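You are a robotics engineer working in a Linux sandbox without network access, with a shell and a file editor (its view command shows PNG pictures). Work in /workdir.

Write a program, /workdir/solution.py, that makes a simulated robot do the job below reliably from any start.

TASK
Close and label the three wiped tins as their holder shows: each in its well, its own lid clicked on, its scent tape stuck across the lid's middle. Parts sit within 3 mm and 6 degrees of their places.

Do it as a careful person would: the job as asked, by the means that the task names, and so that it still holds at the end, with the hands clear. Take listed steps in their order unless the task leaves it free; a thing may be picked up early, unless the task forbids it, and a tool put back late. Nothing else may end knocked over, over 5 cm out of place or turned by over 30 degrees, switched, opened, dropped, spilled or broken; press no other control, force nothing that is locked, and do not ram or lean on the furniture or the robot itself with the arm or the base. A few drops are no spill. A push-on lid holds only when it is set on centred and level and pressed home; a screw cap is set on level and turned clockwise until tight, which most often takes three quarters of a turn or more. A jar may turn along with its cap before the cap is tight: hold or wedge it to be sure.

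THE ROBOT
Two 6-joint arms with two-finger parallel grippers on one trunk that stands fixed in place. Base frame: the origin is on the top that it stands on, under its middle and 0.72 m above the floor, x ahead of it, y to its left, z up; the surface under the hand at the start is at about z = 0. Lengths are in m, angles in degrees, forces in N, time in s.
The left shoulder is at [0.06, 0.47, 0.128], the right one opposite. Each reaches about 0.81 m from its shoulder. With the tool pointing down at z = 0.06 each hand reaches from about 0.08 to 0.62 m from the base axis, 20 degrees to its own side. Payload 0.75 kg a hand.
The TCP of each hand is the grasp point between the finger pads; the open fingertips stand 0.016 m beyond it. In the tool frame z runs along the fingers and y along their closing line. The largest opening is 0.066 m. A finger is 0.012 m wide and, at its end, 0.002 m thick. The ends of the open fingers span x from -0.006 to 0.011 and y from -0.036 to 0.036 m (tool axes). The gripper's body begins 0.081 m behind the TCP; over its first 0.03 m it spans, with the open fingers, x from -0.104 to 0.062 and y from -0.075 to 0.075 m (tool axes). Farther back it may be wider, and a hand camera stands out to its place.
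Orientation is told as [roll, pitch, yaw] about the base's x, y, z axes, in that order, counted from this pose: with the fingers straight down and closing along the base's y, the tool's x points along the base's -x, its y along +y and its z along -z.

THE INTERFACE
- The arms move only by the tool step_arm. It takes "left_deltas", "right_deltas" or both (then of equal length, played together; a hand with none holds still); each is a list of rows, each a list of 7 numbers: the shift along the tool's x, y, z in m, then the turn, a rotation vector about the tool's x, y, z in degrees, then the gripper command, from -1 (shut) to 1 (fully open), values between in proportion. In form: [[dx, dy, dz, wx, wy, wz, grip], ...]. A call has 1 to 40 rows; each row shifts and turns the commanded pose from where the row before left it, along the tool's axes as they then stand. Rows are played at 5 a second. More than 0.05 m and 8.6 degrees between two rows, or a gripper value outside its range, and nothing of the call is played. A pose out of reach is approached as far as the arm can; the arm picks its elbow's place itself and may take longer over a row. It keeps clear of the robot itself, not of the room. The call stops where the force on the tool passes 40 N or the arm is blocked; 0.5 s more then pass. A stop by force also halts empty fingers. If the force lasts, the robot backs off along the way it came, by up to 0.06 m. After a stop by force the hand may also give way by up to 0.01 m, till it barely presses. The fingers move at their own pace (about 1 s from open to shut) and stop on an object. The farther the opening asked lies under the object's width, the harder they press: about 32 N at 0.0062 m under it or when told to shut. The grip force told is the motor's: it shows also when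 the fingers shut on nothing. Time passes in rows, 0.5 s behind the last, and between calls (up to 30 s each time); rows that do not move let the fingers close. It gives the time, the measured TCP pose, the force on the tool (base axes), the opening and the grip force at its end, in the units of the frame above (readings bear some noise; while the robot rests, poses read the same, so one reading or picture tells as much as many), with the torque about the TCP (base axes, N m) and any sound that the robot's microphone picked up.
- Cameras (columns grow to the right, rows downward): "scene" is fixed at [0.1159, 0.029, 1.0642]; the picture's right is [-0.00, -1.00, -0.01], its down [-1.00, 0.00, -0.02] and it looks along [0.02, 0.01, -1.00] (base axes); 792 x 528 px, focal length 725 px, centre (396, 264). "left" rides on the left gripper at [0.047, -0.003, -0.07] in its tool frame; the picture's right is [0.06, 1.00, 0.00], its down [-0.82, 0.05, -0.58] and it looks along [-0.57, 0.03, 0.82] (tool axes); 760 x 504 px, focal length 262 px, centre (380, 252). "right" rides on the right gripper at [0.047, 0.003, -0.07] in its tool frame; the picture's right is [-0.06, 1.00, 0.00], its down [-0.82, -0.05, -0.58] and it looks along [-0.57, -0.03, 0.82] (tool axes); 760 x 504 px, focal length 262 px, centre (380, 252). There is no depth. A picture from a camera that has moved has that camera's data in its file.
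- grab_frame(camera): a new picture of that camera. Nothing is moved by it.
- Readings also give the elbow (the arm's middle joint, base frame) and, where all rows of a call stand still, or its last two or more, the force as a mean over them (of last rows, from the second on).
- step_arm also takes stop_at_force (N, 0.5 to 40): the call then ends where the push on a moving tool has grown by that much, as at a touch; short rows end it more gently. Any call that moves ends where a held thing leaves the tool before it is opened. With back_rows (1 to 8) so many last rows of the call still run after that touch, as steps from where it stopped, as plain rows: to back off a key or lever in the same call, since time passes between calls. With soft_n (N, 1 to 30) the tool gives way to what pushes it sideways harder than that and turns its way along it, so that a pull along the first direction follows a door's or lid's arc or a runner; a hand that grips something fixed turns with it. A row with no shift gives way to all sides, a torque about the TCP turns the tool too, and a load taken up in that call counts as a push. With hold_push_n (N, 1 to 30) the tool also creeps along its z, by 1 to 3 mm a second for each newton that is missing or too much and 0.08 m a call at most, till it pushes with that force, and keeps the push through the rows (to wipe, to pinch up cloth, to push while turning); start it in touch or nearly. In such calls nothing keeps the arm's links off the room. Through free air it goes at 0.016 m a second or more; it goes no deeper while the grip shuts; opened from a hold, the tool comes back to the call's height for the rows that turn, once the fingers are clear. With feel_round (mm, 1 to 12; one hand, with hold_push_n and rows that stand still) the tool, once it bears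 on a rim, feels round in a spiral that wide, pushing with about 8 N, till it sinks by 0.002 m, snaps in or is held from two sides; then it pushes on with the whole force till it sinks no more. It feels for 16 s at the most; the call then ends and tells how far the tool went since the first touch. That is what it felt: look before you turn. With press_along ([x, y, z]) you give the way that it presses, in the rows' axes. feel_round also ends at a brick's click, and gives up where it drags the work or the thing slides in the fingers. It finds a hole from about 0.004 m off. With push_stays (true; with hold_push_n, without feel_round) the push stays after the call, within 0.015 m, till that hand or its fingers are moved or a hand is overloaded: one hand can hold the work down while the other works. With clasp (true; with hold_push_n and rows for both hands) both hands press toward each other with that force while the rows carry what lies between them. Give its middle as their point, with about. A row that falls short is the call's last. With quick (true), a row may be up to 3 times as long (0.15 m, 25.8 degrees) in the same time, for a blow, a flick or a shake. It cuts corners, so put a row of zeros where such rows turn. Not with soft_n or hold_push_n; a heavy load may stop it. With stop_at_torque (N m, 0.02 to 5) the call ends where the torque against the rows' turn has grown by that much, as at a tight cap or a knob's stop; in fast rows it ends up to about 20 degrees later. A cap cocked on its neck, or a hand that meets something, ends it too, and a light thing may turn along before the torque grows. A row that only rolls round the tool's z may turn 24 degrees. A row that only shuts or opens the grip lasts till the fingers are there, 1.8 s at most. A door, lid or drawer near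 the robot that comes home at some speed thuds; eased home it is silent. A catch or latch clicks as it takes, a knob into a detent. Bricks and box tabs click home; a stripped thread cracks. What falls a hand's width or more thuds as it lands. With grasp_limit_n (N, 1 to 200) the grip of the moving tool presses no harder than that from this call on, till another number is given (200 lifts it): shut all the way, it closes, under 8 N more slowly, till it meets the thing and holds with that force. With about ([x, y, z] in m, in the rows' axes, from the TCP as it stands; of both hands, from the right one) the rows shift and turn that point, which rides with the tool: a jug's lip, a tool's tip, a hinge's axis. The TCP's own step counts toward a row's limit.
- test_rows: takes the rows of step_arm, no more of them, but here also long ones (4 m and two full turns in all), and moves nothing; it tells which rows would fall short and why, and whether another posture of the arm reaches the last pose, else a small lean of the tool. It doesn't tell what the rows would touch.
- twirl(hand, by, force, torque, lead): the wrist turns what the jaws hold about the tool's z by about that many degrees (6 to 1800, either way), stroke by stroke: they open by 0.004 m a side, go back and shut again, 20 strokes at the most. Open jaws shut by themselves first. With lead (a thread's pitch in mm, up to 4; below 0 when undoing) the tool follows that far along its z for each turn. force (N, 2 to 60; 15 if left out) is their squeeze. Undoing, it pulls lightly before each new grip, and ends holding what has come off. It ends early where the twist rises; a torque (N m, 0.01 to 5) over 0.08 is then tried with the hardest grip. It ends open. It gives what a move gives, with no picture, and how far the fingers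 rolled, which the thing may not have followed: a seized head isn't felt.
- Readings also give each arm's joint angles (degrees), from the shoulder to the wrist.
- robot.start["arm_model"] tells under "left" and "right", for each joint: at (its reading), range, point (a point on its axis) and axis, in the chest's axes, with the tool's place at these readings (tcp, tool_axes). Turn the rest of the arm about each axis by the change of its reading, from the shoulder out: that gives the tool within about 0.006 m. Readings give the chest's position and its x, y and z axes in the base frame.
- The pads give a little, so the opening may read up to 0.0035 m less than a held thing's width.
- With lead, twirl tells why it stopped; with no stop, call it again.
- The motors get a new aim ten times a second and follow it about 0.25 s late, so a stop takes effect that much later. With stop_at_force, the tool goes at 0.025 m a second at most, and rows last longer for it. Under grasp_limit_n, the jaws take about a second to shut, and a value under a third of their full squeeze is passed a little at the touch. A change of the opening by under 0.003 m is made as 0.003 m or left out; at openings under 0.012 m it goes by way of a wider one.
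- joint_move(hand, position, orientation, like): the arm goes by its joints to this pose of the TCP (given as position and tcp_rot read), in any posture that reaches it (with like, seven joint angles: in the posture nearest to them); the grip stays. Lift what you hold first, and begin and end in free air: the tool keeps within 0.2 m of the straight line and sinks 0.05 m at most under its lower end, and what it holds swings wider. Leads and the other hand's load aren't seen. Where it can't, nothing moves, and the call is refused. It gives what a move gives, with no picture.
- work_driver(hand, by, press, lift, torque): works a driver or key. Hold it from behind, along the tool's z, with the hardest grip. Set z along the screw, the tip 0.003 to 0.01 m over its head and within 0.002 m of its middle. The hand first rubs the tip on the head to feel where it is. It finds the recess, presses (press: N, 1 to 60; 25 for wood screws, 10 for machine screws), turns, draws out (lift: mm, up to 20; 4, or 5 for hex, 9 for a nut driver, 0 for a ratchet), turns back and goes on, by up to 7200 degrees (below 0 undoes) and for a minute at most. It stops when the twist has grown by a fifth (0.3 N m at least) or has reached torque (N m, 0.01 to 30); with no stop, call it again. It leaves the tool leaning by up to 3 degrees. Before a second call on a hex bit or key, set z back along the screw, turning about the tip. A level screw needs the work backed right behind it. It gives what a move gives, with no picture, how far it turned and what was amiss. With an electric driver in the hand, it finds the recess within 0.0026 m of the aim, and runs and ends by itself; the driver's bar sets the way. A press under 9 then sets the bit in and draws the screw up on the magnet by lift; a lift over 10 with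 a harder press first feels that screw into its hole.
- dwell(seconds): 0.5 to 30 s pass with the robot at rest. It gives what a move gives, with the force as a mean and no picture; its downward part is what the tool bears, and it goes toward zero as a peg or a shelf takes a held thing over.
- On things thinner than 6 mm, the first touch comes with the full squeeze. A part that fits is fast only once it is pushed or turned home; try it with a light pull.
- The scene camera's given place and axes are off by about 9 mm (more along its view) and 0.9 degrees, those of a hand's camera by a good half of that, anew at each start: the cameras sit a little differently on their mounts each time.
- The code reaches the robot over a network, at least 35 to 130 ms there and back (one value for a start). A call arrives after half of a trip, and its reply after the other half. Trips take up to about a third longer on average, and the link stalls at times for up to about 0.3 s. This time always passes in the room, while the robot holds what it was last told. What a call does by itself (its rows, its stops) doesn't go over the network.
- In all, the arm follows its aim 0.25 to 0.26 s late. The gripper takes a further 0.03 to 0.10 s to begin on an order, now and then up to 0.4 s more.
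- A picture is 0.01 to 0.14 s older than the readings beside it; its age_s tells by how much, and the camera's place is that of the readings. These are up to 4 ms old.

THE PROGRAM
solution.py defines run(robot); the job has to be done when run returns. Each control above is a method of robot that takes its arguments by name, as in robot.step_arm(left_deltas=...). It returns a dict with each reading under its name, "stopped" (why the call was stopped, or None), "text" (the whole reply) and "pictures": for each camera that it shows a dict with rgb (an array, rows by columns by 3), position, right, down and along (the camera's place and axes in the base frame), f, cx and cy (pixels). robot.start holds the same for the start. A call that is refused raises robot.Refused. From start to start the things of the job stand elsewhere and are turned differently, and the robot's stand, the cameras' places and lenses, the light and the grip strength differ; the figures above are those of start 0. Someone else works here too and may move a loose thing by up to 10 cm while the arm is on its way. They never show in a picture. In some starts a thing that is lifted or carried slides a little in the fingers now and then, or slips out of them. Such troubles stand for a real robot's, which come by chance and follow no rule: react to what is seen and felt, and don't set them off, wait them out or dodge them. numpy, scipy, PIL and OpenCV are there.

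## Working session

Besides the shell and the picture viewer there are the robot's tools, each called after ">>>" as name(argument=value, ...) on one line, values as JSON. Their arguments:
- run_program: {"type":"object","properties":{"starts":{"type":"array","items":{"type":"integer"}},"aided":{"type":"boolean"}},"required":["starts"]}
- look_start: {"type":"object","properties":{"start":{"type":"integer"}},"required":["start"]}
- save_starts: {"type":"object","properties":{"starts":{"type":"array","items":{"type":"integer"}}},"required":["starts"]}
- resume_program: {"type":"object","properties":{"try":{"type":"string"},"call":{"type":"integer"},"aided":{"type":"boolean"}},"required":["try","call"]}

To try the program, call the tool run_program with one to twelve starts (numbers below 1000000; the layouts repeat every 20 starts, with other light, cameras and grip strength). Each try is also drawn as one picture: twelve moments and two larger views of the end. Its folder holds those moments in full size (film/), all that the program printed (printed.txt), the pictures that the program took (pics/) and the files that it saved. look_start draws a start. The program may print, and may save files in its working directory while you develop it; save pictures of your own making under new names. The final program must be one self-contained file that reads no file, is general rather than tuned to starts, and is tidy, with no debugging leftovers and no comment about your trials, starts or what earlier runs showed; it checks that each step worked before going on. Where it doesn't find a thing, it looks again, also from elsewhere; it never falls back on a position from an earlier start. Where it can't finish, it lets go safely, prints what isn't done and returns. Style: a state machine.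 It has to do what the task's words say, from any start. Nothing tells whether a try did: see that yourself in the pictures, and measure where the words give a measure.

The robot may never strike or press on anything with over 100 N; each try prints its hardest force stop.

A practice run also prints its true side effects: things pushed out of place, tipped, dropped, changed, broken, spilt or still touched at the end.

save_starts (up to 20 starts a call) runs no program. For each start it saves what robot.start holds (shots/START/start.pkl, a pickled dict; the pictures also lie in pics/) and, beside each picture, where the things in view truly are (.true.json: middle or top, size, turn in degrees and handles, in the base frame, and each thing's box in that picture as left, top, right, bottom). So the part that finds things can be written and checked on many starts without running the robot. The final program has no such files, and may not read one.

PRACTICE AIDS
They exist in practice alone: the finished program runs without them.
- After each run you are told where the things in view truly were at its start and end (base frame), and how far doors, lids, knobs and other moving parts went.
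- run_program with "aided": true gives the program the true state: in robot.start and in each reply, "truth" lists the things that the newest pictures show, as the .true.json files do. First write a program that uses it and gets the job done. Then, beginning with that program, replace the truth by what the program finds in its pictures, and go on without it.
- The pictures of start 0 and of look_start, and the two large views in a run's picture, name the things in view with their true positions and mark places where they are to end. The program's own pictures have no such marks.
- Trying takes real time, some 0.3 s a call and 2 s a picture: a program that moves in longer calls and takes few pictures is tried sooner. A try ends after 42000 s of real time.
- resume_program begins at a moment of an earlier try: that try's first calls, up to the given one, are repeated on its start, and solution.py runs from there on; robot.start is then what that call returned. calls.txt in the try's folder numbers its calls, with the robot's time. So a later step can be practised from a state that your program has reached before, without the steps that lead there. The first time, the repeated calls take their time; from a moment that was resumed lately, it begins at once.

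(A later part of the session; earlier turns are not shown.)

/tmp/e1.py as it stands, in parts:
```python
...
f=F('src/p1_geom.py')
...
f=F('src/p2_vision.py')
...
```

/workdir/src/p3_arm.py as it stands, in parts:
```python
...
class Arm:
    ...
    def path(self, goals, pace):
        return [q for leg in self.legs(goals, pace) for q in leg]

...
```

View /workdir/tmp/last.png

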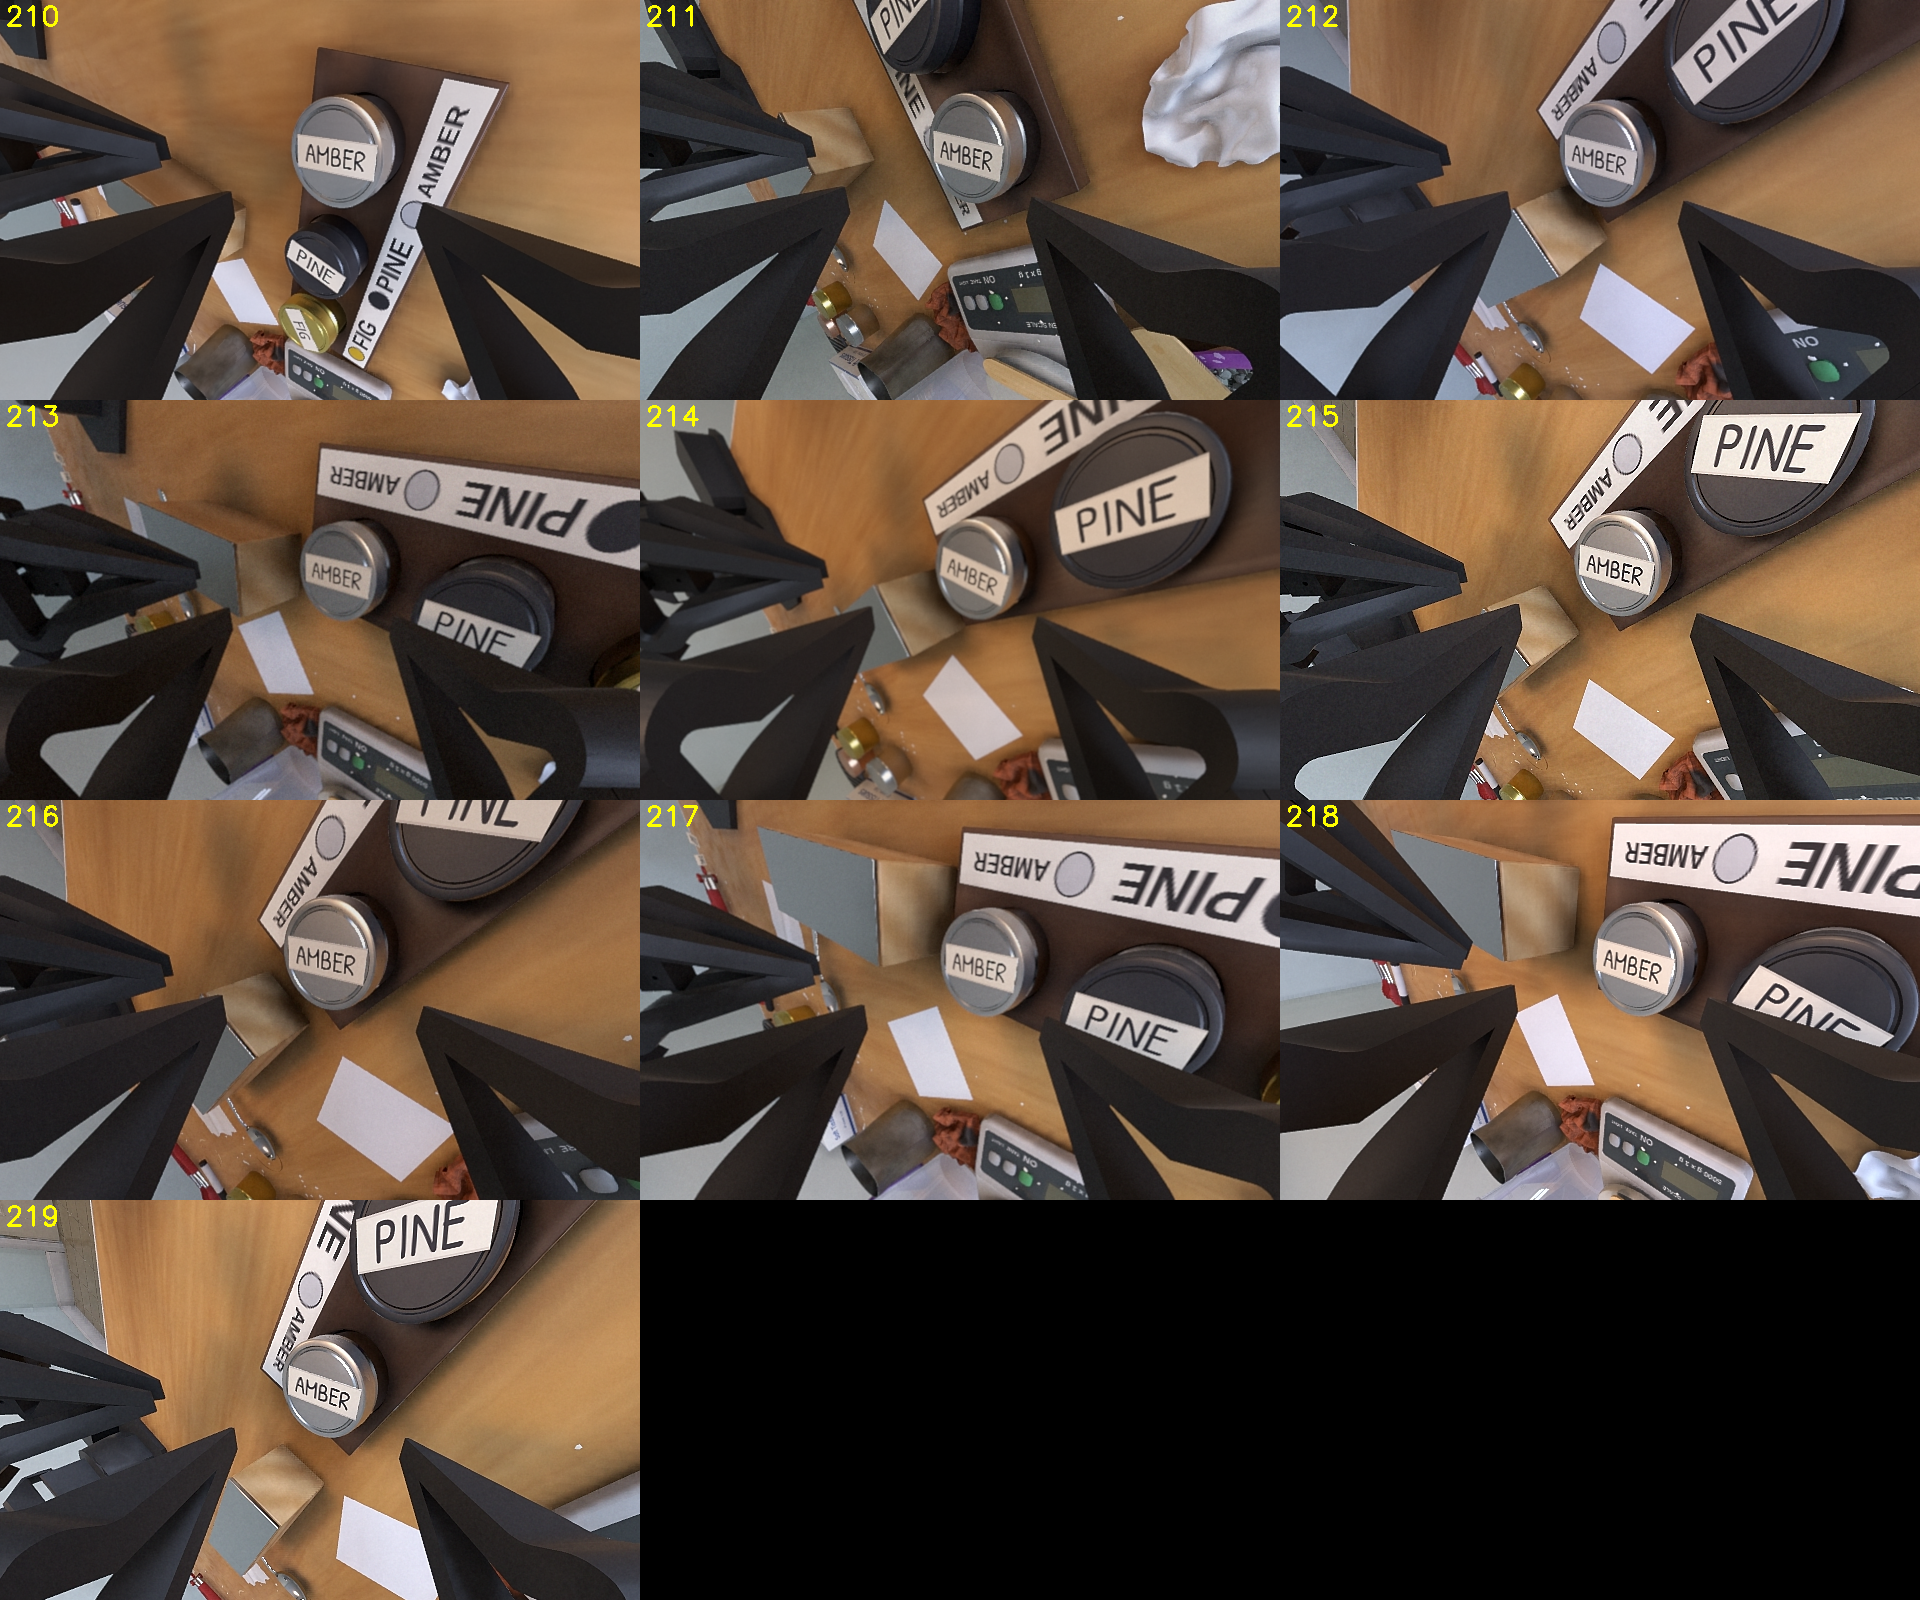

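```bash
cd /workdir && cat > dev/first.py <<'E'
import glob,cv2,numpy as np,itertools
ims=[]
for d in sorted(glob.glob('/workdir/runs/04[45]_*')):
    fs=sorted(glob.glob(d+'/pics/*.png'))
    groups=[list(g) for k,g in itertools.groupby(fs,lambda f:f.endswith('left.png')) if k]
    im=cv2.resize(cv2.imread(groups[-3][-1])[0:280,200:580],None,fx=1,fy=1)
    cv2.putText(im,d[-3:],(5,25),0,0.8,(0,255,255),2); ims.append(im)
    print(d[-3:],len(fs),sum('scene' in f for f in fs),[len(g) for g in groups])
cv2.imwrite('/workdir/tmp/first.png',np.vstack([np.hstack(ims[i:i+5]) for i in range(0,20,5)]))
E
python3 dev/first.py
```

```text
200 87 3 [1, 42, 9, 9, 9]
201 87 3 [1, 42, 9, 9, 9]
202 92 3 [1, 42, 9, 9, 10]
203 88 3 [1, 42, 9, 9, 10]
204 91 3 [1, 42, 9, 9, 9]
205 87 3 [1, 42, 9, 9, 9]
206 97 3 [1, 52, 9, 9, 9]
207 87 3 [1, 42, 9, 9, 9]
208 99 3 [1, 52, 11, 9, 9]
209 88 3 [1, 42, 9, 10, 9]
210 101 3 [1, 55, 10, 9, 9]
211 90 3 [1, 42, 10, 9, 11]
212 90 3 [1, 42, 9, 11, 10]
213 87 3 [1, 42, 9, 9, 9]
214 87 3 [1, 42, 9, 9, 9]
215 87 3 [1, 42, 9, 9, 9]
216 90 3 [1, 42, 10, 11, 9]
217 87 3 [1, 42, 9, 9, 9]
218 87 3 [1, 42, 9, 9, 9]
219 88 3 [1, 42, 10, 9, 9]
```

View /workdir/tmp/first.png

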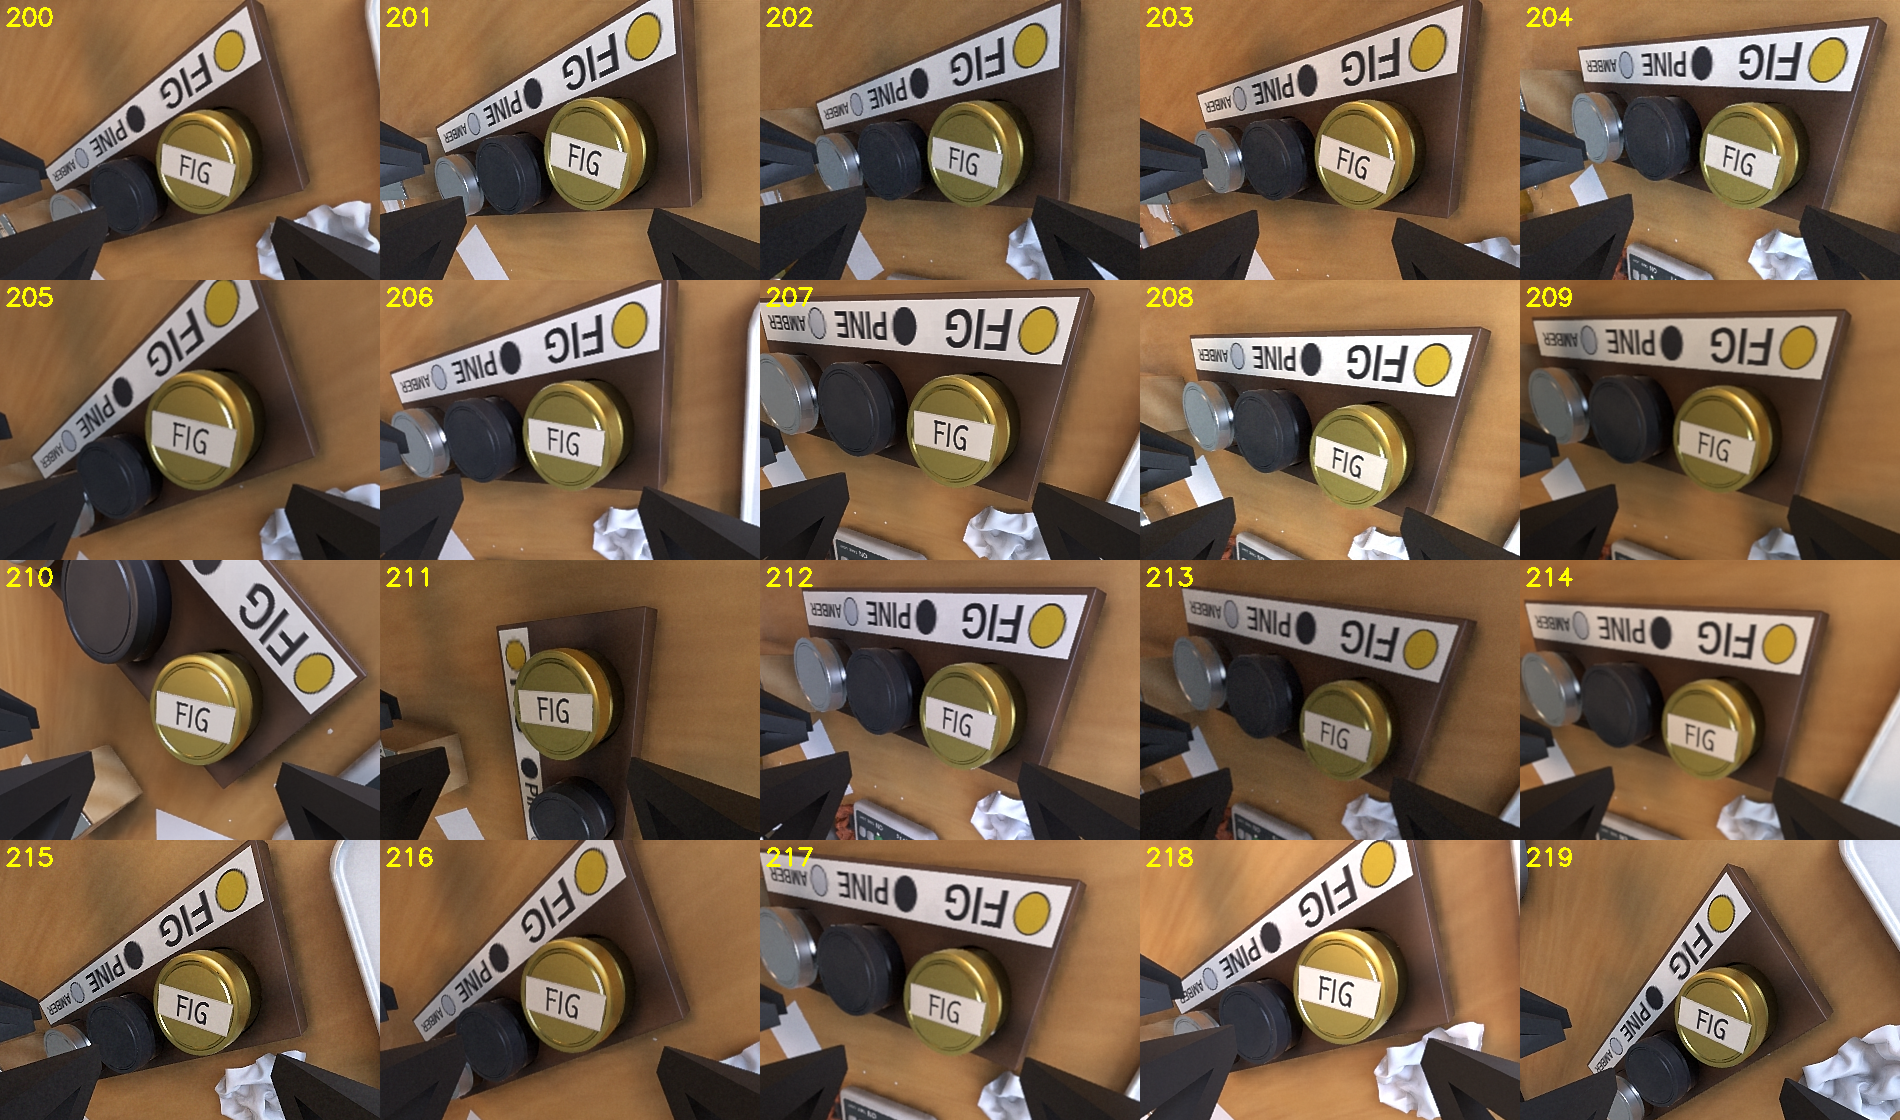

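```bash
cd /workdir && cat > dev/seq.py <<'E'
import glob,cv2,numpy as np,itertools,sys,os
for s in ('044_start206','044_start208','045_start210'):
    fs=sorted(glob.glob(f'/workdir/runs/{s}/pics/*.png'))
    g=[list(g) for k,g in itertools.groupby(fs,lambda f:f.endswith('left.png')) if k][1][10:]
    ims=[]
    for f in g:
        im=cv2.resize(cv2.imread(f),(266,176),interpolation=cv2.INTER_AREA); cv2.putText(im,os.path.basename(f)[:3],(3,16),0,0.55,(0,255,255),2); ims.append(im)
    while len(ims)%7: ims.append(ims[0]*0)
    cv2.imwrite(f'/workdir/tmp/seq{s[-3:]}.png',np.vstack([np.hstack(ims[i:i+7]) for i in range(0,len(ims),7)]))
E
python3 dev/seq.py
```

```text
(no output)
```

View /workdir/tmp/seq206.png

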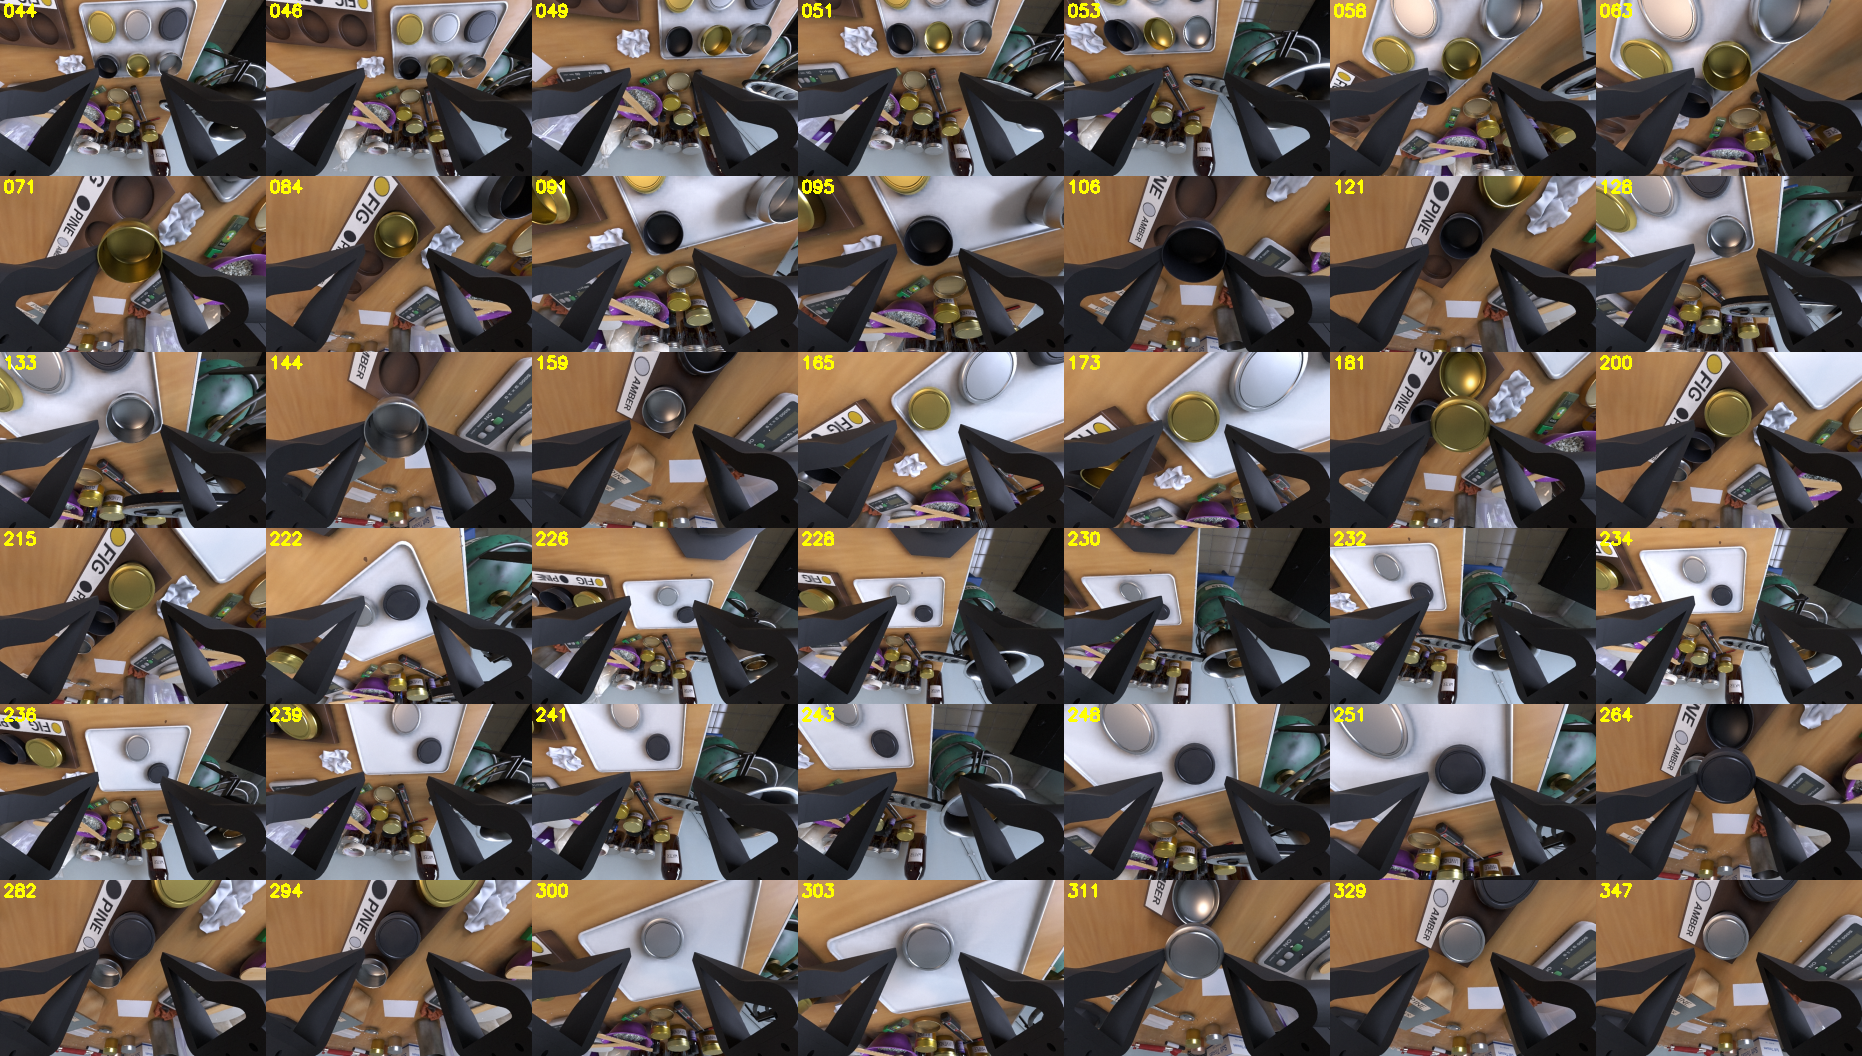

